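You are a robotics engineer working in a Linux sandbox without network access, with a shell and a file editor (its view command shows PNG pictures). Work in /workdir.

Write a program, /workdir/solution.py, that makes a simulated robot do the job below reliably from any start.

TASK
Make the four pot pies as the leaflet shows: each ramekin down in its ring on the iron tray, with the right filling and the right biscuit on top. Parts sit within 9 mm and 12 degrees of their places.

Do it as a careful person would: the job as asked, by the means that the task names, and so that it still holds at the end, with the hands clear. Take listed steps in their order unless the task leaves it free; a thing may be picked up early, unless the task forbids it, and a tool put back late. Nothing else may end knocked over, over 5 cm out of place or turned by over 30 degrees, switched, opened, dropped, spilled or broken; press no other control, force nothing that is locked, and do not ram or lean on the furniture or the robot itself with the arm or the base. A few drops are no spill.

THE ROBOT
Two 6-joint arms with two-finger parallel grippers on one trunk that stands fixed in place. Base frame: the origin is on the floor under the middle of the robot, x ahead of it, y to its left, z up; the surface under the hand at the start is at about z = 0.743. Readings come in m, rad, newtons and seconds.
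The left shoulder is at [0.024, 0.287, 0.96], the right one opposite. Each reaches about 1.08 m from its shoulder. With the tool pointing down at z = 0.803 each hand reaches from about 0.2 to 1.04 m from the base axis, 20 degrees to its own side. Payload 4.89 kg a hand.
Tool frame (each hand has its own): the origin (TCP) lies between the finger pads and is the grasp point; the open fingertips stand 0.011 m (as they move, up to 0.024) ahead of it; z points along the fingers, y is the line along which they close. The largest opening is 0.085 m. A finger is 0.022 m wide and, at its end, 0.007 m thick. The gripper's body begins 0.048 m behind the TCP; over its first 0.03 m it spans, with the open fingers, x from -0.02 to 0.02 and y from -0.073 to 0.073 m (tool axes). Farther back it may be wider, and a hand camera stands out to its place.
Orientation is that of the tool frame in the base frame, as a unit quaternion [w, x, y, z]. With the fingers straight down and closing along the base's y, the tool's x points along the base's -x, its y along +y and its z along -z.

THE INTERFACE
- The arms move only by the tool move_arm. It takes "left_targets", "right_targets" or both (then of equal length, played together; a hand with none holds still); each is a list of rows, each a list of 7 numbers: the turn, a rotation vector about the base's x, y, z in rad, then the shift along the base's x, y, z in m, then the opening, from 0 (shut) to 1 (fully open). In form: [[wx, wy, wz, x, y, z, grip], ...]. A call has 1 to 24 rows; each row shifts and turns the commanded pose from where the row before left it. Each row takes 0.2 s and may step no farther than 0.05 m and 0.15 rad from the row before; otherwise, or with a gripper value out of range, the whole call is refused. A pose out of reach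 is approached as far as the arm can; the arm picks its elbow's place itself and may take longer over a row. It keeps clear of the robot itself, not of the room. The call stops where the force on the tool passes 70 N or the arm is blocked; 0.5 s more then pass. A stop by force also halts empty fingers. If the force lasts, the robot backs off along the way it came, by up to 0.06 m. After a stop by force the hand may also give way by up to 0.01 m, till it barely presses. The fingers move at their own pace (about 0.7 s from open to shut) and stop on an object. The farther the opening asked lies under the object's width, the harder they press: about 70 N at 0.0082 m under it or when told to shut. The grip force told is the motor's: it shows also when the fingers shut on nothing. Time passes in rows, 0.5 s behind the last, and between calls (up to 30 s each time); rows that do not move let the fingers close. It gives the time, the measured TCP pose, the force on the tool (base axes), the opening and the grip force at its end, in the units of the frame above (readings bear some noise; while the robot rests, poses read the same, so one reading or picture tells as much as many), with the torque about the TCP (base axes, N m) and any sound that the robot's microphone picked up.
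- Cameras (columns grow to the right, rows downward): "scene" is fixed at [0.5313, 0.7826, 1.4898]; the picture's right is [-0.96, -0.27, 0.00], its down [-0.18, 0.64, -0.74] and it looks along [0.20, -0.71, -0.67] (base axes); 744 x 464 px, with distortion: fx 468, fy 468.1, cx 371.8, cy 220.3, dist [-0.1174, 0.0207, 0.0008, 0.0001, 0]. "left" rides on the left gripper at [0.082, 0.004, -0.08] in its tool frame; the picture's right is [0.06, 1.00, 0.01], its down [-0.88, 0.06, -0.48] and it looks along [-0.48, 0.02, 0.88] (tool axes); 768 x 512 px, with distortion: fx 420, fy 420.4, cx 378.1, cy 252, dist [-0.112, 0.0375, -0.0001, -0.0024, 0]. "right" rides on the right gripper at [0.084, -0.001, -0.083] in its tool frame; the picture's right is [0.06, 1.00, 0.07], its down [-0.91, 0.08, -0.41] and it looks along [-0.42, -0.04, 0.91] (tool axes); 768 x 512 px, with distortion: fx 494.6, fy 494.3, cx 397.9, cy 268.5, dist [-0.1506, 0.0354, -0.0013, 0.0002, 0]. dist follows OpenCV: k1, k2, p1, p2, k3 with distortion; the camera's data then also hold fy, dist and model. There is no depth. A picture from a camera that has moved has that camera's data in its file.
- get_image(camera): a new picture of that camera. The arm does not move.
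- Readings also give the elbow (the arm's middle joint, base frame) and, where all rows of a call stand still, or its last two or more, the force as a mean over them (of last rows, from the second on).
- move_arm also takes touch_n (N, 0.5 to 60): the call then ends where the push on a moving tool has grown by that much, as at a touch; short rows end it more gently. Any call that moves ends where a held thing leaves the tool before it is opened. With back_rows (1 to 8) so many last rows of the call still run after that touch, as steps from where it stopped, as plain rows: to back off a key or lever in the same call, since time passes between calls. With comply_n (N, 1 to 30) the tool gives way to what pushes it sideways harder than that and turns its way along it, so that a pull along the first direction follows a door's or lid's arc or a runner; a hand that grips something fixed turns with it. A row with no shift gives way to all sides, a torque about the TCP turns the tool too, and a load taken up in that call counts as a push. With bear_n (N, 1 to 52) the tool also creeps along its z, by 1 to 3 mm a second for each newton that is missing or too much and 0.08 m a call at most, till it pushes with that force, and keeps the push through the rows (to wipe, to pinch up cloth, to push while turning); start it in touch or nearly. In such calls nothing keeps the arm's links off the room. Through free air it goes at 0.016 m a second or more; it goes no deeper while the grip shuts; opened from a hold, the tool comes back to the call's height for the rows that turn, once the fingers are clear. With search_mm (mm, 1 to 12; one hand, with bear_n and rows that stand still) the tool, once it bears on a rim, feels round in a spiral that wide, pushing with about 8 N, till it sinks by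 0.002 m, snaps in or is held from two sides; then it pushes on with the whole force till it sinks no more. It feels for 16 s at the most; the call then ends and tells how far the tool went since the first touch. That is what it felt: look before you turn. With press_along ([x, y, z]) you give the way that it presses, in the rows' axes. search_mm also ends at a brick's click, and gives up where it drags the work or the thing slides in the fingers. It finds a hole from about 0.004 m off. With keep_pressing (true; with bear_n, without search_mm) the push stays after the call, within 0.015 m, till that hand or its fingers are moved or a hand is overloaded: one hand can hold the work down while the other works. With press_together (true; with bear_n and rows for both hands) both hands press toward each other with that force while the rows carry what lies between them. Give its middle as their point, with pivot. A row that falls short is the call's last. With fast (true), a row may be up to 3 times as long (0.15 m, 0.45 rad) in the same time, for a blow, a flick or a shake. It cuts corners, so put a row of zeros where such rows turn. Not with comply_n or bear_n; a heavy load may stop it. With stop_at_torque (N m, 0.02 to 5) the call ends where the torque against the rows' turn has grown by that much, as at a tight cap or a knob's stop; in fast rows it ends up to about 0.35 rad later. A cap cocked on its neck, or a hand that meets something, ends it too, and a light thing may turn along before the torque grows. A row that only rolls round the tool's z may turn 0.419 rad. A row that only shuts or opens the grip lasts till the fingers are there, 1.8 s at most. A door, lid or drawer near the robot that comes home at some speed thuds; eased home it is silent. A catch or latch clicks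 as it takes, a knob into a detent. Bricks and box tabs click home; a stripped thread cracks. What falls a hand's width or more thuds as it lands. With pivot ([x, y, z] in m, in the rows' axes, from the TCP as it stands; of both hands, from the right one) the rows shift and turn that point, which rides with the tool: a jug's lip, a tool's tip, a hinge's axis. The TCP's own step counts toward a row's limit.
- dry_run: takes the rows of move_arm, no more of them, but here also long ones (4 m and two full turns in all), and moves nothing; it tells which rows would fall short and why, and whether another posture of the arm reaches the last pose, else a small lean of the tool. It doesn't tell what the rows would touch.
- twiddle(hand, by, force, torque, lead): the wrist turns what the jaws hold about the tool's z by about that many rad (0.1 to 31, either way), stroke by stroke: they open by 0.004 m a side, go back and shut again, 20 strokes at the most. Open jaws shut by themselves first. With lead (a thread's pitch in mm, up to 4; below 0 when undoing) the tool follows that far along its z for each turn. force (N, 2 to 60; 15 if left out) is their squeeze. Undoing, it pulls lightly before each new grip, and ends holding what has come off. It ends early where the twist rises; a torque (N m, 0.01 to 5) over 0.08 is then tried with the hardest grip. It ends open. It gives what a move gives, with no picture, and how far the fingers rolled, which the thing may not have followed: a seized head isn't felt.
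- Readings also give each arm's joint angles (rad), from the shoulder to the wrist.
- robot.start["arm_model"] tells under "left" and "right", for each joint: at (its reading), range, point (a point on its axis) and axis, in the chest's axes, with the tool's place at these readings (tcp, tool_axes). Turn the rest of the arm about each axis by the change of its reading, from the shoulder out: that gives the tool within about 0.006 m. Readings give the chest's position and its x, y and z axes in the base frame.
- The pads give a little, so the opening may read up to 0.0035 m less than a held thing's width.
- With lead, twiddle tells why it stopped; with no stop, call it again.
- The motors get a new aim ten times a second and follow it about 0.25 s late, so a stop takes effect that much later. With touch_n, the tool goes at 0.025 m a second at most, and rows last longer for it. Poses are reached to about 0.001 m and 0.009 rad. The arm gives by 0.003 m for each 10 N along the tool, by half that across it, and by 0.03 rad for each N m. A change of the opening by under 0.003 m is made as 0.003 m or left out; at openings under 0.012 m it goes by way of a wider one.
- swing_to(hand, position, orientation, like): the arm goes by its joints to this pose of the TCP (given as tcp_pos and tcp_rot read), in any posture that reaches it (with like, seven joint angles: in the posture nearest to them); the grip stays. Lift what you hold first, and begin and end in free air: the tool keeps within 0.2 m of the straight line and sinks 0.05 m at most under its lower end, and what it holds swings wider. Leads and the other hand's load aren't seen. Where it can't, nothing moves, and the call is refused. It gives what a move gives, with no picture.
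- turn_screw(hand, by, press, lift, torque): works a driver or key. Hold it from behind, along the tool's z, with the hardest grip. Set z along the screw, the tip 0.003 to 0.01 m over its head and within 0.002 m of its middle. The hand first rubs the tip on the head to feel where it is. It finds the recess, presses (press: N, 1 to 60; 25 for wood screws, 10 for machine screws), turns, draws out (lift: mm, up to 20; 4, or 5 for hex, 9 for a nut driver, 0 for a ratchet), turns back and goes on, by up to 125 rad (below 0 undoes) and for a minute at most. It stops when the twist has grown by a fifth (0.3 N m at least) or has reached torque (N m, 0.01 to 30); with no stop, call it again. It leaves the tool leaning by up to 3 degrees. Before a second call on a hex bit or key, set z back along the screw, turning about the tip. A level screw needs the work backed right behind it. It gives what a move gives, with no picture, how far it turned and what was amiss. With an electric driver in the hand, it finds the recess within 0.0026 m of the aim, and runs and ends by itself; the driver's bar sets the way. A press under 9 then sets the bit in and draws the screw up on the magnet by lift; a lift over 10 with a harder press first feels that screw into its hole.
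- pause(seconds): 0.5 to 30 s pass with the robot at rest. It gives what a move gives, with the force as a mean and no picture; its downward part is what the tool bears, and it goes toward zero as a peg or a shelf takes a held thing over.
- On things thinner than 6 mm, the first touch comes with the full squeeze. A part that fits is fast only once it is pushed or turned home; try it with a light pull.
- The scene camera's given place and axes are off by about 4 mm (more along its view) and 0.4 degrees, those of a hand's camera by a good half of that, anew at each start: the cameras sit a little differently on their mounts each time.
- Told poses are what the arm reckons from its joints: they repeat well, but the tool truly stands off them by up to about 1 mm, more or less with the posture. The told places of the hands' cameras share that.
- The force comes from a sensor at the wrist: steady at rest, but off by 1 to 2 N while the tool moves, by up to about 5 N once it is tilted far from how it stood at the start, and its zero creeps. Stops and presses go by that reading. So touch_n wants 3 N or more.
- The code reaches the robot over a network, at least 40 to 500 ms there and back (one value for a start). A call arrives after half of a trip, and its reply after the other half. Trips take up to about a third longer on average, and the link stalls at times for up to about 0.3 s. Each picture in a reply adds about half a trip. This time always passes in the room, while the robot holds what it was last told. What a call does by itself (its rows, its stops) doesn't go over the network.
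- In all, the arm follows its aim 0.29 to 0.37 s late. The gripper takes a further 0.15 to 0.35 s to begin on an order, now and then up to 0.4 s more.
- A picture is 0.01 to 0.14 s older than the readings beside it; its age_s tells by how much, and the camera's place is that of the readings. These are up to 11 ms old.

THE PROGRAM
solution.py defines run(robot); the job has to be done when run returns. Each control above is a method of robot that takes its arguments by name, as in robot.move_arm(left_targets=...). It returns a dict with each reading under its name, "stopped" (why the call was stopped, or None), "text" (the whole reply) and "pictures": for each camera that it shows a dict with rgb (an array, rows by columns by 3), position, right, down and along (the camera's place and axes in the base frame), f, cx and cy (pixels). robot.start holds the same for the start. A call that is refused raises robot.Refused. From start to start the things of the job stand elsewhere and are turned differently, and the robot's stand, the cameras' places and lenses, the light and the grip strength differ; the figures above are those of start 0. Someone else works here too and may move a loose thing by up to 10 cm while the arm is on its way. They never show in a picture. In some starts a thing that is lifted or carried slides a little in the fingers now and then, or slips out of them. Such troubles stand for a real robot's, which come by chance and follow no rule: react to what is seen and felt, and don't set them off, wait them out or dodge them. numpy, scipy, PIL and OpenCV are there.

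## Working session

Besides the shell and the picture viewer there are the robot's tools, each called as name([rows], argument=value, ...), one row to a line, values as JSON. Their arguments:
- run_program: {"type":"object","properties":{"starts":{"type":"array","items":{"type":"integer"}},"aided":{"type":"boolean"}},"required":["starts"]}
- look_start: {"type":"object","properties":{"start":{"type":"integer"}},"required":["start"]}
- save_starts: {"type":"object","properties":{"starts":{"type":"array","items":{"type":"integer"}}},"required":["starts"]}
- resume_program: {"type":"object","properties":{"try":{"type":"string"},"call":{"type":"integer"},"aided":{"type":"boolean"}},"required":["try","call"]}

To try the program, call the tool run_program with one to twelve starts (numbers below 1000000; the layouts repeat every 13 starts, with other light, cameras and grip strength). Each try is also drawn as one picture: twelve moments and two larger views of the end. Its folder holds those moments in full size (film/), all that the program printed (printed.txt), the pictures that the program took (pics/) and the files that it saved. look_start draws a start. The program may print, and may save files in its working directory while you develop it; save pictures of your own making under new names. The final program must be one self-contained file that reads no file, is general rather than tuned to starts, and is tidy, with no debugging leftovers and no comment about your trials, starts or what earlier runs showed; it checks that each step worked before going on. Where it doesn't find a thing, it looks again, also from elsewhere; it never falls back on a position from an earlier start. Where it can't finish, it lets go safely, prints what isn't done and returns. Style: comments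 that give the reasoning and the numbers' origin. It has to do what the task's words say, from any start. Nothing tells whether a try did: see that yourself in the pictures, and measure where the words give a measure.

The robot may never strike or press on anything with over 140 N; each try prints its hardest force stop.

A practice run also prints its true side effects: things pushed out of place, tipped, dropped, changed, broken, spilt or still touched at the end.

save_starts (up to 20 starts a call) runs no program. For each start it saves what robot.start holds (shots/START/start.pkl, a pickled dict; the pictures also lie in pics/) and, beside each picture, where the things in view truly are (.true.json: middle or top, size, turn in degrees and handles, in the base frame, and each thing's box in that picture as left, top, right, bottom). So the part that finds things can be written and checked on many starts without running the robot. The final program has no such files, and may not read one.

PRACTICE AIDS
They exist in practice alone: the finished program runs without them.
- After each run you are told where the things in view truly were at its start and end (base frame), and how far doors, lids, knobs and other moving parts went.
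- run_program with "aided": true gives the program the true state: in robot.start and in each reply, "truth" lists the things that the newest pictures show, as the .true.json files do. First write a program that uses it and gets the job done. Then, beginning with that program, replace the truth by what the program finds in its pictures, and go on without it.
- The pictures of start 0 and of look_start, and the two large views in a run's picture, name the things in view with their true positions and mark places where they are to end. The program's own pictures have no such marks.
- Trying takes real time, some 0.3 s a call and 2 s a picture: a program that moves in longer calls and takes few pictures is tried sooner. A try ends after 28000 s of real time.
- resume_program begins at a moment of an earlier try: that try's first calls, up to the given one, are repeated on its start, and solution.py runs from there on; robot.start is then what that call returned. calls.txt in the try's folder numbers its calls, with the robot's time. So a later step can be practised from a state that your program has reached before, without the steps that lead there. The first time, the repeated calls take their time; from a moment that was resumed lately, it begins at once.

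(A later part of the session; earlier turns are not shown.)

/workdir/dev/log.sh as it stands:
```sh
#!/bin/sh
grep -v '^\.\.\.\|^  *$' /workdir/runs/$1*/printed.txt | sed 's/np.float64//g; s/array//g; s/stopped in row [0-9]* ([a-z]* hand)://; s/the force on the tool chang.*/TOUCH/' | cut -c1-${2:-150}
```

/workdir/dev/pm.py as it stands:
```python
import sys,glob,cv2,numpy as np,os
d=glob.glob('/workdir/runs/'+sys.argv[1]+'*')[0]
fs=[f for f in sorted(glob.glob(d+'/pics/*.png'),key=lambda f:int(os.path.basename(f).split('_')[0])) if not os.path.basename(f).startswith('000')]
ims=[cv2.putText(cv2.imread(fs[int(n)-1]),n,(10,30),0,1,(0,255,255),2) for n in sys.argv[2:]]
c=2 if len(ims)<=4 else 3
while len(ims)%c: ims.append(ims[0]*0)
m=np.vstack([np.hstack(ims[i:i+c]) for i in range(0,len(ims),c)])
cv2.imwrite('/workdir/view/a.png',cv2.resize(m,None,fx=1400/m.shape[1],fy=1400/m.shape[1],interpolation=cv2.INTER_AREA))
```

run_program(starts=[47,48,49,50,52,53,54,55,56,57], aided=true)

```text
start 47: the program ran to its end; ended at 660 s after 301 calls; force stops 0; side effects: none; picture: runs/021_start47/film.png
truly, at the start (base frame, m): iron pie tray middle [0.813, 0.013, 0.744], turned -165.0 degrees; white ramekin middle [0.681, 0.255, 0.753], turned -80.0 degrees; white ramekin middle [0.828, 0.362, 0.753], turned 142.0 degrees; red ramekin middle [0.671, 0.388, 0.753], turned 26.0 degrees; blue ramekin middle [0.833, 0.216, 0.753], turned -34.0 degrees; vegetable filling middle [0.681, -0.209, 0.754], turned -86.0 degrees; vegetable filling middle [0.796, -0.173, 0.754], turned -145.0 degrees; gravy filling middle [0.809, -0.298, 0.754], turned 14.0 degrees; gravy filling middle [0.93, -0.283, 0.754], turned -78.0 degrees; round biscuit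 middle [0.774, -0.364, 0.75], turned -30.0 degrees; round biscuit middle [0.874, -0.172, 0.75], turned 66.0 degrees; heart biscuit middle [0.712, -0.294, 0.75], turned 149.0 degrees; star biscuit middle [0.822, -0.474, 0.742], turned 169.0 degrees
truly, at the end (base frame, m): iron pie tray middle [0.813, 0.013, 0.744], turned -165.0 degrees; white ramekin middle [0.876, -0.021, 0.758], turned -80.0 degrees; white ramekin middle [0.776, -0.048, 0.758], turned 143.0 degrees; red ramekin middle [0.85, 0.075, 0.758], turned 27.0 degrees; blue ramekin middle [0.75, 0.046, 0.758], turned -32.0 degrees; vegetable filling middle [0.777, -0.046, 0.756], turned -79.0 degrees; vegetable filling middle [0.877, -0.02, 0.756], turned -129.0 degrees; gravy filling middle [0.752, 0.048, 0.756], turned 16.0 degrees; gravy filling middle [0.852, 0.077, 0.756], turned -77.0 degrees; round biscuit middle [0.777, -0.047, 0.778], turned -29.0 degrees; round biscuit middle [0.878, -0.02, 0.778], turned 67.0 degrees; heart biscuit middle [0.849, 0.08, 0.778], turned -166.0 degrees; star biscuit middle [0.752, 0.045, 0.778], turned -166.0 degrees

start 48: the program ran to its end; ended at 567 s after 265 calls; force stops 0; side effects: none; picture: runs/021_start48/film.png
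truly, at the start (base frame, m): iron pie tray middle [0.865, -0.062, 0.752], turned -109.0 degrees; white ramekin middle [0.986, 0.153, 0.761], turned -137.0 degrees; white ramekin middle [1.023, 0.29, 0.761], turned -33.0 degrees; red ramekin middle [0.881, 0.371, 0.761], turned 79.0 degrees; blue ramekin middle [0.986, -0.416, 0.769], turned 18.0 degrees; vegetable filling middle [0.89, -0.332, 0.763], turned 67.0 degrees; vegetable filling middle [0.957, -0.314, 0.763], turned -148.0 degrees; gravy filling middle [0.815, 0.275, 0.755], turned -34.0 degrees; gravy filling middle [0.853, -0.402, 0.763], turned -173.0 degrees; round biscuit middle [0.786, -0.302, 0.758], turned -144.0 degrees; round biscuit middle [0.834, -0.467, 0.758], turned -18.0 degrees; heart biscuit middle [0.79, -0.382, 0.758], turned -11.0 degrees; star biscuit middle [0.66, -0.383, 0.75], turned -4.0 degrees; pastry board middle [0.867, -0.393, 0.745], turned -104.0 degrees
truly, at the end (base frame, m): iron pie tray middle [0.865, -0.062, 0.752], turned -109.0 degrees; white ramekin middle [0.927, -0.029, 0.766], turned -143.0 degrees; white ramekin middle [0.893, -0.127, 0.766], turned -53.0 degrees; red ramekin middle [0.836, 0.003, 0.766], turned 76.0 degrees; blue ramekin middle [0.802, -0.094, 0.766], turned 14.0 degrees; vegetable filling middle [0.894, -0.126, 0.764], turned 63.0 degrees; vegetable filling middle [0.929, -0.029, 0.764], turned -151.0 degrees; gravy filling middle [0.838, 0.0, 0.764], turned -37.0 degrees; gravy filling middle [0.802, -0.094, 0.764], turned -178.0 degrees; round biscuit middle [0.927, -0.029, 0.787], turned -179.0 degrees; round biscuit middle [0.893, -0.127, 0.787], turned -21.0 degrees; heart biscuit middle [0.833, 0.005, 0.787], turned -109.0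 degrees; star biscuit middle [0.803, -0.092, 0.787], turned -37.0 degrees

start 49: the program ran to its end; ended at 570 s after 271 calls; force stops 0; side effects: none; picture: runs/021_start49/film.png
truly, at the start (base frame, m): iron pie tray middle [0.827, 0.103, 0.743], turned -68.0 degrees; white ramekin middle [0.709, 0.393, 0.753], turned -127.0 degrees; white ramekin middle [0.873, 0.385, 0.753], turned -164.0 degrees; red ramekin middle [0.643, 0.54, 0.753], turned -44.0 degrees; blue ramekin middle [0.784, 0.529, 0.753], turned 3.0 degrees; gravy filling middle [0.866, -0.113, 0.753], turned 132.0 degrees; gravy filling middle [0.981, -0.238, 0.753], turned -101.0 degrees; vegetable filling middle [0.761, -0.13, 0.753], turned 7.0 degrees; vegetable filling middle [0.836, -0.341, 0.753], turned -175.0 degrees; round biscuit middle [0.852, -0.207, 0.748], turned 4.0 degrees; round biscuit middle [0.952, -0.148, 0.748], turned -95.0 degrees; heart biscuit middle [0.704, -0.253, 0.74], turned 44.0 degrees; star biscuit middle [0.811, -0.426, 0.74], turned -130.0 degrees; pastry board middle [0.868, -0.229, 0.734], turned -90.0 degrees
truly, at the end (base frame, m): iron pie tray middle [0.827, 0.103, 0.743], turned -68.0 degrees; white ramekin middle [0.9, 0.07, 0.758], turned -120.0 degrees; white ramekin middle [0.857, 0.177, 0.758], turned -159.0 degrees; red ramekin middle [0.755, 0.137, 0.758], turned -37.0 degrees; blue ramekin middle [0.797, 0.029, 0.758], turned 10.0 degrees; gravy filling middle [0.862, 0.177, 0.756], turned 139.0 degrees; gravy filling middle [0.9, 0.07, 0.756], turned -65.0 degrees; vegetable filling middle [0.755, 0.138, 0.756], turned 13.0 degrees; vegetable filling middle [0.798, 0.029, 0.756], turned -168.0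 degrees; round biscuit middle [0.857, 0.176, 0.781], turned 10.0 degrees; round biscuit middle [0.899, 0.07, 0.781], turned -85.0 degrees; heart biscuit middle [0.751, 0.135, 0.781], turned -69.0 degrees; star biscuit middle [0.801, 0.026, 0.781], turned -141.0 degrees

start 50: the program ran to its end; ended at 517 s after 229 calls; force stops 0; side effects: none; picture: runs/021_start50/film.png
truly, at the start (base frame, m): iron pie tray middle [0.812, 0.107, 0.744], turned 3.0 degrees; white ramekin middle [0.664, 0.328, 0.753], turned 86.0 degrees; white ramekin middle [0.909, 0.38, 0.753], turned -163.0 degrees; red ramekin middle [0.784, 0.412, 0.753], turned 24.0 degrees; blue ramekin middle [0.705, 0.513, 0.753], turned 0.0 degrees; gravy filling middle [0.805, -0.064, 0.754], turned -141.0 degrees; gravy filling middle [1.02, -0.311, 0.746], turned -163.0 degrees; vegetable filling middle [0.719, -0.107, 0.754], turned -32.0 degrees; vegetable filling middle [0.818, -0.278, 0.754], turned 65.0 degrees; round biscuit middle [0.815, -0.18, 0.749], turned -101.0 degrees; round biscuit middle [0.965, -0.098, 0.742], turned 122.0 degrees; heart biscuit middle [0.729, -0.192, 0.749], turned -79.0 degrees; star biscuit middle [0.796, -0.412, 0.742], turned -151.0 degrees; pastry board middle [0.815, -0.18, 0.736], turned -82.0 degrees
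truly, at the end (base frame, m): iron pie tray middle [0.813, 0.107, 0.744], turned 3.0 degrees; white ramekin middle [0.763, 0.054, 0.758], turned 91.0 degrees; white ramekin middle [0.87, 0.06, 0.758], turned -157.0 degrees; red ramekin middle [0.864, 0.16, 0.758], turned 27.0 degrees; blue ramekin middle [0.757, 0.154, 0.758], turned 4.0 degrees; gravy filling middle [0.87, 0.06, 0.756], turned -141.0 degrees; gravy filling middle [0.764, 0.053, 0.756], turned -143.0 degrees; vegetable filling middle [0.719, -0.107, 0.754], turned -32.0 degrees; vegetable filling middle [0.818, -0.278, 0.754], turned 65.0 degrees; round biscuit middle [0.815, -0.18, 0.749], turned -101.0 degrees; round biscuit middle [0.965, -0.098, 0.742], turned 122.0 degrees; heart biscuit middle [0.729, -0.192, 0.749], turned -79.0 degrees; star biscuit middle [0.796, -0.412, 0.742], turned -151.0 degrees

start 52: the program ran to its end; ended at 732 s after 302 calls; force stops 0; side effects: none; picture: runs/021_start52/film.png
truly, at the start (base frame, m): iron pie tray middle [0.848, 0.003, 0.754], turned -68.0 degrees; white ramekin middle [0.724, 0.264, 0.764], turned -20.0 degrees; white ramekin middle [0.843, 0.44, 0.764], turned -124.0 degrees; red ramekin middle [0.644, 0.417, 0.764], turned -72.0 degrees; blue ramekin middle [0.928, 0.28, 0.764], turned -74.0 degrees; vegetable filling middle [0.759, -0.216, 0.765], turned 69.0 degrees; gravy filling middle [0.85, -0.381, 0.765], turned 179.0 degrees; gravy filling middle [0.956, -0.309, 0.765], turned -94.0 degrees; vegetable filling middle [0.848, -0.212, 0.765], turned -95.0 degrees; round biscuit middle [0.865, -0.284, 0.76], turned -43.0 degrees; round biscuit middle [0.741, -0.297, 0.76], turned 149.0 degrees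; heart biscuit middle [0.932, -0.237, 0.76], turned -29.0 degrees; star biscuit middle [0.849, -0.501, 0.752], turned 67.0 degrees; pastry board middle [0.846, -0.304, 0.747], turned -98.0 degrees
truly, at the end (base frame, m): iron pie tray middle [0.848, 0.003, 0.754], turned -68.0 degrees; white ramekin middle [0.873, 0.07, 0.768], turned -28.0 degrees; white ramekin middle [0.914, -0.026, 0.768], turned -131.0 degrees; red ramekin middle [0.782, 0.032, 0.768], turned -80.0 degrees; blue ramekin middle [0.821, -0.065, 0.768], turned -82.0 degrees; vegetable filling middle [0.821, -0.065, 0.766], turned 77.0 degrees; gravy filling middle [0.78, 0.03, 0.766], turned -173.0 degrees; gravy filling middle [0.914, -0.027, 0.766], turned -70.0 degrees; vegetable filling middle [0.874, 0.07, 0.766], turned -41.0 degrees; round biscuit middle [0.873, 0.069, 0.789], turned -35.0 degrees; round biscuit middle [0.913, -0.027, 0.789], turned 141.0 degrees; heart biscuit middle [0.778, 0.03, 0.789], turned -68.0 degrees; star biscuit middle [0.818, -0.065, 0.789], turned 77.0 degrees

start 53: the program ran to its end; ended at 629 s after 291 calls; force stops 0; side effects: none; picture: runs/021_start53/film.png
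truly, at the start (base frame, m): iron pie tray middle [0.753, 0.082, 0.75], turned -177.0 degrees; white ramekin middle [0.619, 0.273, 0.759], turned -110.0 degrees; white ramekin middle [0.727, 0.409, 0.759], turned 35.0 degrees; red ramekin middle [0.828, 0.453, 0.759], turned -174.0 degrees; blue ramekin middle [0.923, 0.35, 0.759], turned 164.0 degrees; gravy filling middle [0.678, -0.153, 0.76], turned 3.0 degrees; gravy filling middle [0.827, -0.279, 0.76], turned -139.0 degrees; vegetable filling middle [0.905, -0.223, 0.76], turned -51.0 degrees; vegetable filling middle [0.748, -0.096, 0.76], turned -48.0 degrees; round biscuit middle [0.799, -0.202, 0.756], turned -85.0 degrees; round biscuit middle [0.839, -0.109, 0.756], turned 2.0 degrees; heart biscuit middle [0.712, -0.251, 0.756], turned 103.0 degrees; star biscuit middle [0.793, -0.468, 0.747], turned -109.0 degrees; coarse salt jar middle [0.634, -0.372, 0.793], turned 99.0 degrees; pastry board middle [0.8, -0.219, 0.742], turned -68.0 degrees
truly, at the end (base frame, m): iron pie tray middle [0.753, 0.082, 0.75], turned -177.0 degrees; white ramekin middle [0.811, 0.033, 0.764], turned -107.0 degrees; white ramekin middle [0.7, 0.028, 0.764], turned 36.0 degrees; red ramekin middle [0.805, 0.137, 0.764], turned -170.0 degrees; blue ramekin middle [0.695, 0.131, 0.764], turned 168.0 degrees; gravy filling middle [0.812, 0.033, 0.762], turned 3.0 degrees; gravy filling middle [0.7, 0.028, 0.762], turned -136.0 degrees; vegetable filling middle [0.696, 0.132, 0.762], turned -52.0 degrees; vegetable filling middle [0.805, 0.138, 0.762], turned -45.0 degrees; round biscuit middle [0.701, 0.029, 0.786], turned -83.0 degrees; round biscuit middle [0.811, 0.034, 0.786], turned 4.0 degrees; heart biscuit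 middle [0.807, 0.141, 0.786], turned -176.0 degrees; star biscuit middle [0.7, 0.13, 0.786], turned -105.0 degrees; coarse salt jar middle [0.634, -0.372, 0.793], turned 99.0 degrees

start 54: the program ran to its end; ended at 608 s after 253 calls; force stops 0; side effects: none; picture: runs/021_start54/film.png
truly, at the start (base frame, m): iron pie tray middle [0.83, -0.036, 0.744], turned -176.0 degrees; white ramekin middle [0.696, 0.276, 0.753], turned -127.0 degrees; white ramekin middle [0.764, 0.169, 0.753], turned 39.0 degrees; red ramekin middle [1.054, 0.161, 0.753], turned -121.0 degrees; blue ramekin middle [0.971, 0.29, 0.753], turned 35.0 degrees; gravy filling middle [0.771, -0.427, 0.754], turned -85.0 degrees; vegetable filling middle [0.758, -0.506, 0.754], turned -179.0 degrees; vegetable filling middle [0.882, -0.375, 0.754], turned 33.0 degrees; gravy filling middle [0.668, -0.333, 0.754], turned -161.0 degrees; round biscuit middle [0.749, -0.34, 0.749], turned 18.0 degrees; round biscuit middle [0.681, -0.426, 0.749], turned -166.0 degrees; heart biscuit middle [0.852, -0.295, 0.749], turned -163.0 degrees; star biscuit middle [0.636, -0.557, 0.748], turned -122.0 degrees; pastry board middle [0.764, -0.411, 0.736], turned -81.0 degrees
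truly, at the end (base frame, m): iron pie tray middle [0.83, -0.036, 0.744], turned -176.0 degrees; white ramekin middle [0.779, -0.09, 0.758], turned -123.0 degrees; white ramekin middle [0.887, -0.083, 0.758], turned 44.0 degrees; red ramekin middle [0.879, 0.019, 0.758], turned -118.0 degrees; blue ramekin middle [0.772, 0.011, 0.758], turned 39.0 degrees; gravy filling middle [0.77, 0.013, 0.756], turned -81.0 degrees; vegetable filling middle [0.878, 0.023, 0.756], turned -175.0 degrees; vegetable filling middle [0.779, -0.09, 0.756], turned 38.0 degrees; round biscuit middle [0.886, -0.083, 0.78], turned 23.0 degrees; round biscuit middle [0.781, -0.09, 0.78], turned -161.0 degrees; heart biscuit middle [0.882, 0.024, 0.78], turned -177.0 degrees; star biscuit middle [0.776, 0.01, 0.78], turned -104.0 degrees

start 55: the program ran to its end; ended at 626 s after 287 calls; force stops 0; side effects: none; picture: runs/021_start55/film.png
truly, at the start (base frame, m): iron pie tray middle [0.828, 0.102, 0.748], turned -82.0 degrees; white ramekin middle [0.673, 0.303, 0.757], turned -3.0 degrees; white ramekin middle [0.874, 0.334, 0.757], turned 15.0 degrees; red ramekin middle [0.883, 0.468, 0.757], turned 177.0 degrees; blue ramekin middle [0.656, 0.438, 0.757], turned 142.0 degrees; vegetable filling middle [0.73, -0.132, 0.757], turned -19.0 degrees; vegetable filling middle [0.808, -0.243, 0.757], turned 172.0 degrees; gravy filling middle [1.019, -0.2, 0.75], turned 50.0 degrees; gravy filling middle [0.93, -0.147, 0.757], turned -142.0 degrees; round biscuit middle [0.836, -0.131, 0.753], turned -143.0 degrees; round biscuit middle [0.83, -0.319, 0.753], turned 33.0 degrees; heart biscuit middle [0.734, -0.199, 0.753], turned 4.0 degrees;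 star biscuit middle [0.852, -0.427, 0.746], turned -85.0 degrees; square onion jar middle [0.656, -0.047, 0.789], turned -110.0 degrees; pastry board middle [0.813, -0.232, 0.74], turned -101.0 degrees
truly, at the end (base frame, m): iron pie tray middle [0.828, 0.102, 0.748], turned -82.0 degrees; white ramekin middle [0.885, 0.058, 0.762], turned -11.0 degrees; white ramekin middle [0.869, 0.161, 0.762], turned 7.0 degrees; red ramekin middle [0.772, 0.146, 0.762], turned 170.0 degrees; blue ramekin middle [0.788, 0.042, 0.762], turned 135.0 degrees; vegetable filling middle [0.868, 0.161, 0.76], turned -70.0 degrees; vegetable filling middle [0.885, 0.057, 0.76], turned 119.0 degrees; gravy filling middle [0.788, 0.041, 0.76], turned -2.0 degrees; gravy filling middle [0.772, 0.146, 0.76], turned -134.0 degrees; round biscuit middle [0.87, 0.159, 0.782], turned -135.0 degrees; round biscuit middle [0.885, 0.057, 0.782], turned 41.0 degrees; heart biscuit middle [0.77, 0.143, 0.782], turned -81.0 degrees; star biscuit middle [0.79, 0.041, 0.782], turned -82.0 degrees

start 56: the program ran to its end; ended at 606 s after 257 calls; force stops 0; side effects: none; picture: runs/021_start56/film.png
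truly, at the start (base frame, m): iron pie tray middle [0.722, 0.093, 0.754], turned 93.0 degrees; white ramekin middle [0.641, 0.327, 0.763], turned -66.0 degrees; white ramekin middle [0.777, 0.322, 0.763], turned -160.0 degrees; red ramekin middle [0.942, 0.446, 0.763], turned -101.0 degrees; blue ramekin middle [0.779, 0.501, 0.763], turned 30.0 degrees; gravy filling middle [0.786, -0.174, 0.764], turned 14.0 degrees; gravy filling middle [0.946, -0.281, 0.764], turned 101.0 degrees; vegetable filling middle [0.82, -0.329, 0.764], turned -66.0 degrees; vegetable filling middle [0.683, -0.2, 0.764], turned -84.0 degrees; round biscuit middle [0.8, -0.263, 0.759], turned 60.0 degrees; round biscuit middle [0.863, -0.147, 0.759], turned 29.0 degrees; heart biscuit middle [0.702, -0.286, 0.759], turned -116.0 degrees; star biscuit middle [0.741, -0.458, 0.752], turned -7.0 degrees; pastry board middle [0.814, -0.248, 0.746], turned -77.0 degrees; soup can middle [0.973, -0.47, 0.816], turned 40.0 degrees
truly, at the end (base frame, m): iron pie tray middle [0.722, 0.093, 0.754], turned 93.0 degrees; white ramekin middle [0.775, 0.043, 0.768], turned -62.0 degrees; white ramekin middle [0.769, 0.148, 0.768], turned -157.0 degrees; red ramekin middle [0.671, 0.144, 0.768], turned -96.0 degrees; blue ramekin middle [0.675, 0.038, 0.768], turned 35.0 degrees; gravy filling middle [0.769, 0.147, 0.766], turned 18.0 degrees; gravy filling middle [0.775, 0.043, 0.766], turned 105.0 degrees; vegetable filling middle [0.676, 0.038, 0.766], turned -64.0 degrees; vegetable filling middle [0.671, 0.143, 0.766], turned -96.0 degrees; round biscuit middle [0.775, 0.042, 0.789], turned 62.0 degrees; round biscuit middle [0.77, 0.147, 0.789], turned 32.0 degrees; heart biscuit middle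 [0.668, 0.143, 0.789], turned -87.0 degrees; star biscuit middle [0.677, 0.042, 0.789], turned -16.0 degrees

start 57: the program ran to its end; ended at 743 s after 324 calls; force stops 0; side effects: none; picture: runs/021_start57/film.png
truly, at the start (base frame, m): iron pie tray middle [0.768, 0.071, 0.744], turned -176.0 degrees; white ramekin middle [0.65, 0.286, 0.753], turned -41.0 degrees; white ramekin middle [0.761, 0.444, 0.753], turned -82.0 degrees; red ramekin middle [0.854, 0.291, 0.753], turned 94.0 degrees; blue ramekin middle [0.899, 0.505, 0.753], turned -90.0 degrees; gravy filling middle [0.751, -0.302, 0.754], turned -10.0 degrees; gravy filling middle [0.881, -0.315, 0.754], turned -68.0 degrees; vegetable filling middle [0.695, -0.215, 0.754], turned -155.0 degrees; vegetable filling middle [0.969, -0.282, 0.754], turned -76.0 degrees; round biscuit middle [0.791, -0.157, 0.75], turned -63.0 degrees; round biscuit middle [0.882, -0.158, 0.75], turned -44.0 degrees; heart biscuit middle [0.825, -0.222, 0.75], turned 28.0 degrees; star biscuit middle [0.672, -0.288, 0.742], turned -93.0 degrees; pastry board middle [0.836, -0.247, 0.737], turned -67.0 degrees; dish soap middle [0.754, 0.64, 0.846], turned -31.0 degrees
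truly, at the end (base frame, m): iron pie tray middle [0.768, 0.071, 0.744], turned -176.0 degrees; white ramekin middle [0.823, 0.027, 0.758], turned -36.0 degrees; white ramekin middle [0.721, 0.019, 0.758], turned -78.0 degrees; red ramekin middle [0.814, 0.122, 0.758], turned 98.0 degrees; blue ramekin middle [0.713, 0.114, 0.758], turned -147.0 degrees; gravy filling middle [0.822, 0.027, 0.756], turned -6.0 degrees; gravy filling middle [0.721, 0.021, 0.756], turned -64.0 degrees; vegetable filling middle [0.815, 0.122, 0.756], turned 178.0 degrees; vegetable filling middle [0.714, 0.113, 0.756], turned -57.0 degrees; round biscuit middle [0.823, 0.026, 0.778], turned -59.0 degrees; round biscuit middle [0.721, 0.018, 0.778], turned -39.0 degrees; heart biscuit middle [0.814, 0.125, 0.778], turned -175.0 degrees; star biscuit middle [0.716, 0.113, 0.778], turned -103.0 degrees; dish soap middle [0.754, 0.64, 0.846], turned -31.0 degrees
```

```bash
cd /workdir/dev; python rep.py 021
```

```text
== 021_start47 L8 OK r 1.5mm 0deg f 4.0mm 0deg b 3.1mm 1deg
   minsup [(0.9, 'conf 59'), (0.94, 'conf 45')] F 2.8(5) 5.5(3) 6.8(4) 2.9(3) 3.9(5) 2.2(3) 2.0(2) 1.9(3) 2.4(3) cost 0.3
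      follow [-0.2 -0.4 -0.2] [ 0.  -0.2 -0.1] [-0.2  0.  -0.5] stopped in row 4 (right hand): the held thing left the tool;
   Looking again, because the vegetable filling didn't come up: stopped in row 4 (right hand): the held thing left the tool; the commanded pose is now the measured one.
== 021_start48 L9 OK r 1.5mm 0deg f 3.1mm 0deg b 4.0mm 0deg
   minsup [(0.93, 'conf 61'), (0.94, 'conf 33')] F 3.3(4) 3.7(1) 3.5(2) 3.1(5) 2.6(2) 1.7(1) 1.7(1) 4.9(2) cost 0.43
== 021_start49 L10 OK r 1.3mm 0deg f 5.9mm 0deg b 4.3mm 1deg
   minsup [(0.9, 'conf 45'), (0.9, 'conf 48')] F 3.1(1) 3.4(1) 3.9(1) 3.2(2) 4.1(4) 3.1(1) 4.3(2) 3.3(4) cost 0.54
      conf 55 None ('[ 3.6  2.7 -3.5] yaw -0.2 sl 9.9 sup 0.29', 'round biscuit')
   Looking again, because the round biscuit isn't where it was.
== 021_start50 L11 FAIL r 1.9mm 0deg f 303.0mm 0deg b 565.9mm 98deg
   minsup [(0.87, 'conf 48'), (0.93, 'conf 34')] F 8.9(6) 2.9(5) cost 0.4
   survey a vegetable filling (([813.6, 107.3, 731.2]), (-177.0), (1.006)) 11 [([ 2.9,  0.5, -3.1]), ([ 0.8,  1.3, -4.7])]
   Not finished, because a vegetable filling can't be found. Not in place: vegetable filling, vegetable filling, round biscuit, round biscuit, heart biscuit, star biscuit.
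== 021_start52 L0 OK r 1.3mm 0deg f 3.8mm 0deg b 6.5mm 1deg
   minsup [(0.93, 'conf 65'), (0.94, 'conf 43')] F 3.6(4) 2.7(5) 7.3(4) 4.5(6) 6.8(4) 4.7(2) 2.0(1) 4.5(2) 4.8(2) cost 0.41
      follow [ 0.  -0.2 -8. ] [-0.2  0.1  0.1] [ 0.  -1.1 -0.5] stopped in row 3 (right hand): the held thing left the tool;
   Looking again, because the gravy filling didn't come up: stopped in row 3 (right hand): the held thing left the tool; the commanded pose is now the measured one.
== 021_start53 L1 OK r 1.5mm 0deg f 1.8mm 0deg b 4.6mm 1deg
   minsup [(0.77, 'conf 45'), (0.89, 'conf 48')] F 2.9(7) 11.6(5) 4.7(6) 3.0(4) 4.3(3) 2.4(1) 1.6(1) 3.9(3) cost 0.28
      follow [-2.3  1.5 -0.5] [ 0.1 -0.5 -0. ] [ 0.   0.3 -0.3] None
== 021_start54 L2 OK r 1.3mm 0deg f 4.9mm 0deg b 3.4mm 1deg
   minsup [(0.86, 'conf 51'), (0.93, 'conf 31')] F 3.6(2) 2.8(1) 3.6(1) 3.0(2) 4.1(3) 2.4(1) 2.9(1) 4.1(3) cost 0.59
== 021_start55 L3 OK r 2.5mm 0deg f 3.5mm 0deg b 3.7mm 1deg
   minsup [(0.91, 'conf 53'), (0.92, 'conf 62')] F 3.6(2) 3.0(4) 2.7(2) 3.1(4) 3.9(3) 4.2(2) 1.6(1) 3.7(2) cost 0.46
      conf 31 None ('[ 0.9 -0.3 -1.1] yaw -0.0 sl 5.0 sup 0.47', 'white ramekin')
   Looking again, because the white ramekin isn't where it was.
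== 021_start56 L4 OK r 1.9mm 0deg f 1.3mm 0deg b 3.7mm 1deg
   minsup [(0.86, 'conf 48'), (0.9, 'conf 34')] F 2.9(3) 2.7(2) 3.6(1) 3.6(1) 3.7(1) 5.7(3) 2.5(1) 4.9(2) cost 0.29
== 021_start57 L5 OK r 1.9mm 0deg f 2.2mm 0deg b 1.9mm 1deg
   minsup [(0.86, 'conf 56'), (0.9, 'conf 45')] F 3.1(5) 2.7(5) 3.2(4) 2.7(8) 3.4(6) 4.8(3) 1.8(1) 4.5(3) 1.8(1) cost 0.58
      follow [ -53.  -150.9   -5.8] [-1.9 -0.3 -0.1] [ 0.1 -0.6 -1.1] stopped in row 11 (left hand): the held thing left the tool;
   Looking again, because the left arm stopped on its way: stopped in row 11 (left hand): the held thing left the tool; the commanded pose is now the measured one.
```

```bash
cd /workdir/dev; for r in 47 50 52 53; do echo $r; ./log.sh 021_start$r 170 | sed -n '/plan [gv]/,/plan round/p' | grep 'grip\|load pic\|left the tool' | grep -v Looking | sed 's/\[.*sup//' ; done; ./log.sh 021_start50 | grep survey; python t_survey.py 021_start50; python pm.py 021_start50 15 16 17 18
```

```text
47
   grip 2.8/2.1/F1.0 3.5/2.5/F1.9 4.2/3.9/F1.9 4.9/3.9/F2.3 5.6/4.2/F2.8 idle 0.1
   load pic 44  0.99 F 2.5 w 49.6
   grip 2.8/2.1/F1.4 3.5/2.5/F1.1 4.2/1.0/F5.5 idle 0
   follow [-0.2 -0.4 -0.2] [ 0.  -0.2 -0.1] [-0.2  0.  -0.5]  the held thing left the tool;
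   grip 2.8/2.1/F1.3 3.5/2.5/F1.9 4.2/3.1/F0.2 4.9/1.4/F6.8 idle 0.1
   load pic 52  0.96 F 1.6 w 50.3
   grip 2.8/2.1/F0.4 3.5/2.5/F0.9 4.2/3.1/F2.9 idle 0
   load pic 55  1.00 F 1.5 w 50.7
   grip 2.8/2.1/F1.0 3.5/3.5/F1.9 4.2/3.1/F0.8 4.9/3.9/F2.3 5.6/3.5/F3.9 idle 0.3
   load pic 58  0.99 F 2.6 w 48.8
50
   grip 2.8/4.0/F1.5 3.5/2.1/F0.1 4.2/3.6/F1.0 4.9/4.5/F1.9 5.6/6.0/F2.4 6.3/2.5/F8.9 idle 0.1
   load pic 44  1.00 F 2.2 w 49.3
   grip 2.8/2.9/F1.2 3.5/3.6/F1.7 4.2/3.6/F1.7 4.9/4.5/F2.2 5.6/6.0/F2.9 idle 0.5
   load pic 47  0.96 F 2.7 w 49.3
52
   grip 2.8/3.3/F1.4 3.5/3.3/F1.1 4.2/4.1/F1.4 4.9/7.3/F3.6 idle 0.4
   load pic 44  0.94 F 2.6 w 47.6
   grip 2.8/2.5/F0.5 3.5/3.3/F1.0 4.2/4.1/F1.4 4.9/-5.1/F0.1 5.6/6.5/F2.7 idle 1.1
   load pic 47  0.99 F 1.8 w 48.0
   grip 2.8/2.5/F0.9 3.5/3.3/F1.8 4.2/5.3/F1.8 4.9/3.7/F7.3 idle 0.1
   follow [ 0.  -0.2 -8. ] [-0.2  0.1  0.1] [ 0.  -1.1 -0.5]  the held thing left the tool;
   grip 2.8/2.9/F0.5 3.5/3.7/F0.7 4.2/4.9/F1.6 4.9/4.5/F1.1 5.6/5.3/F2.0 6.3/8.5/F4.5 idle 0.3
   load pic 55  0.97 F 3.0 w 46.4
   grip 2.8/2.9/F1.0 3.5/4.1/F1.4 4.2/4.1/F1.4 4.9/3.7/F6.8 idle 0.1
   load pic 58  1.00 F 1.5 w 49.6
53
   grip 2.8/3.5/F1.9 3.5/3.5/F1.6 4.2/3.5/F0.6 4.9/4.3/F1.8 5.6/5.1/F1.9 6.3/5.5/F0.6 7.0/7.1/F2.9 idle 0.2
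   load pic 44  0.97 F 1.6 w 50.4
   grip 2.8/3.5/F1.6 3.5/3.1/F1.9 4.2/-0.1/F2.3 4.9/1.5/F0.2 5.6/1.5/F11.6 idle 0.4
   load pic 47  0.99 F 3.8 w 50.8
   grip 2.8/2.3/F1.3 3.5/3.1/F1.8 4.2/3.5/F2.2 4.9/4.3/F2.3 5.6/-1.3/F2.0 6.3/7.1/F4.7 idle 0.3
   load pic 50  0.99 F 3.5 w 50.4
   grip 2.8/3.9/F1.9 3.5/3.5/F1.8 4.2/3.9/F1.6 4.9/5.5/F3.0 idle 0
   load pic 53  1.00 F 2.8 w 52.0
survey the tray (([813.2, 107.2, 731. ]), (-177.0), (1.006)) 11 [([ 2.3,  0.1, -2.5]), ([ 1. ,  1.4, -4.8])]
survey a vegetable filling (([813.6, 107.3, 731.2]), (-177.0), (1.006)) 11 [([ 2.9,  0.5, -3.1]), ([ 0.8,  1.3, -4.7])]
blue [0.99]; gravy [0.91 0.95]; heart [0.93]; red [0.96]; round [0.91 0.92]; star [1.]; tray [0.87]; vegetable [0. 1.]; white [0.98 0.98]
false []
```

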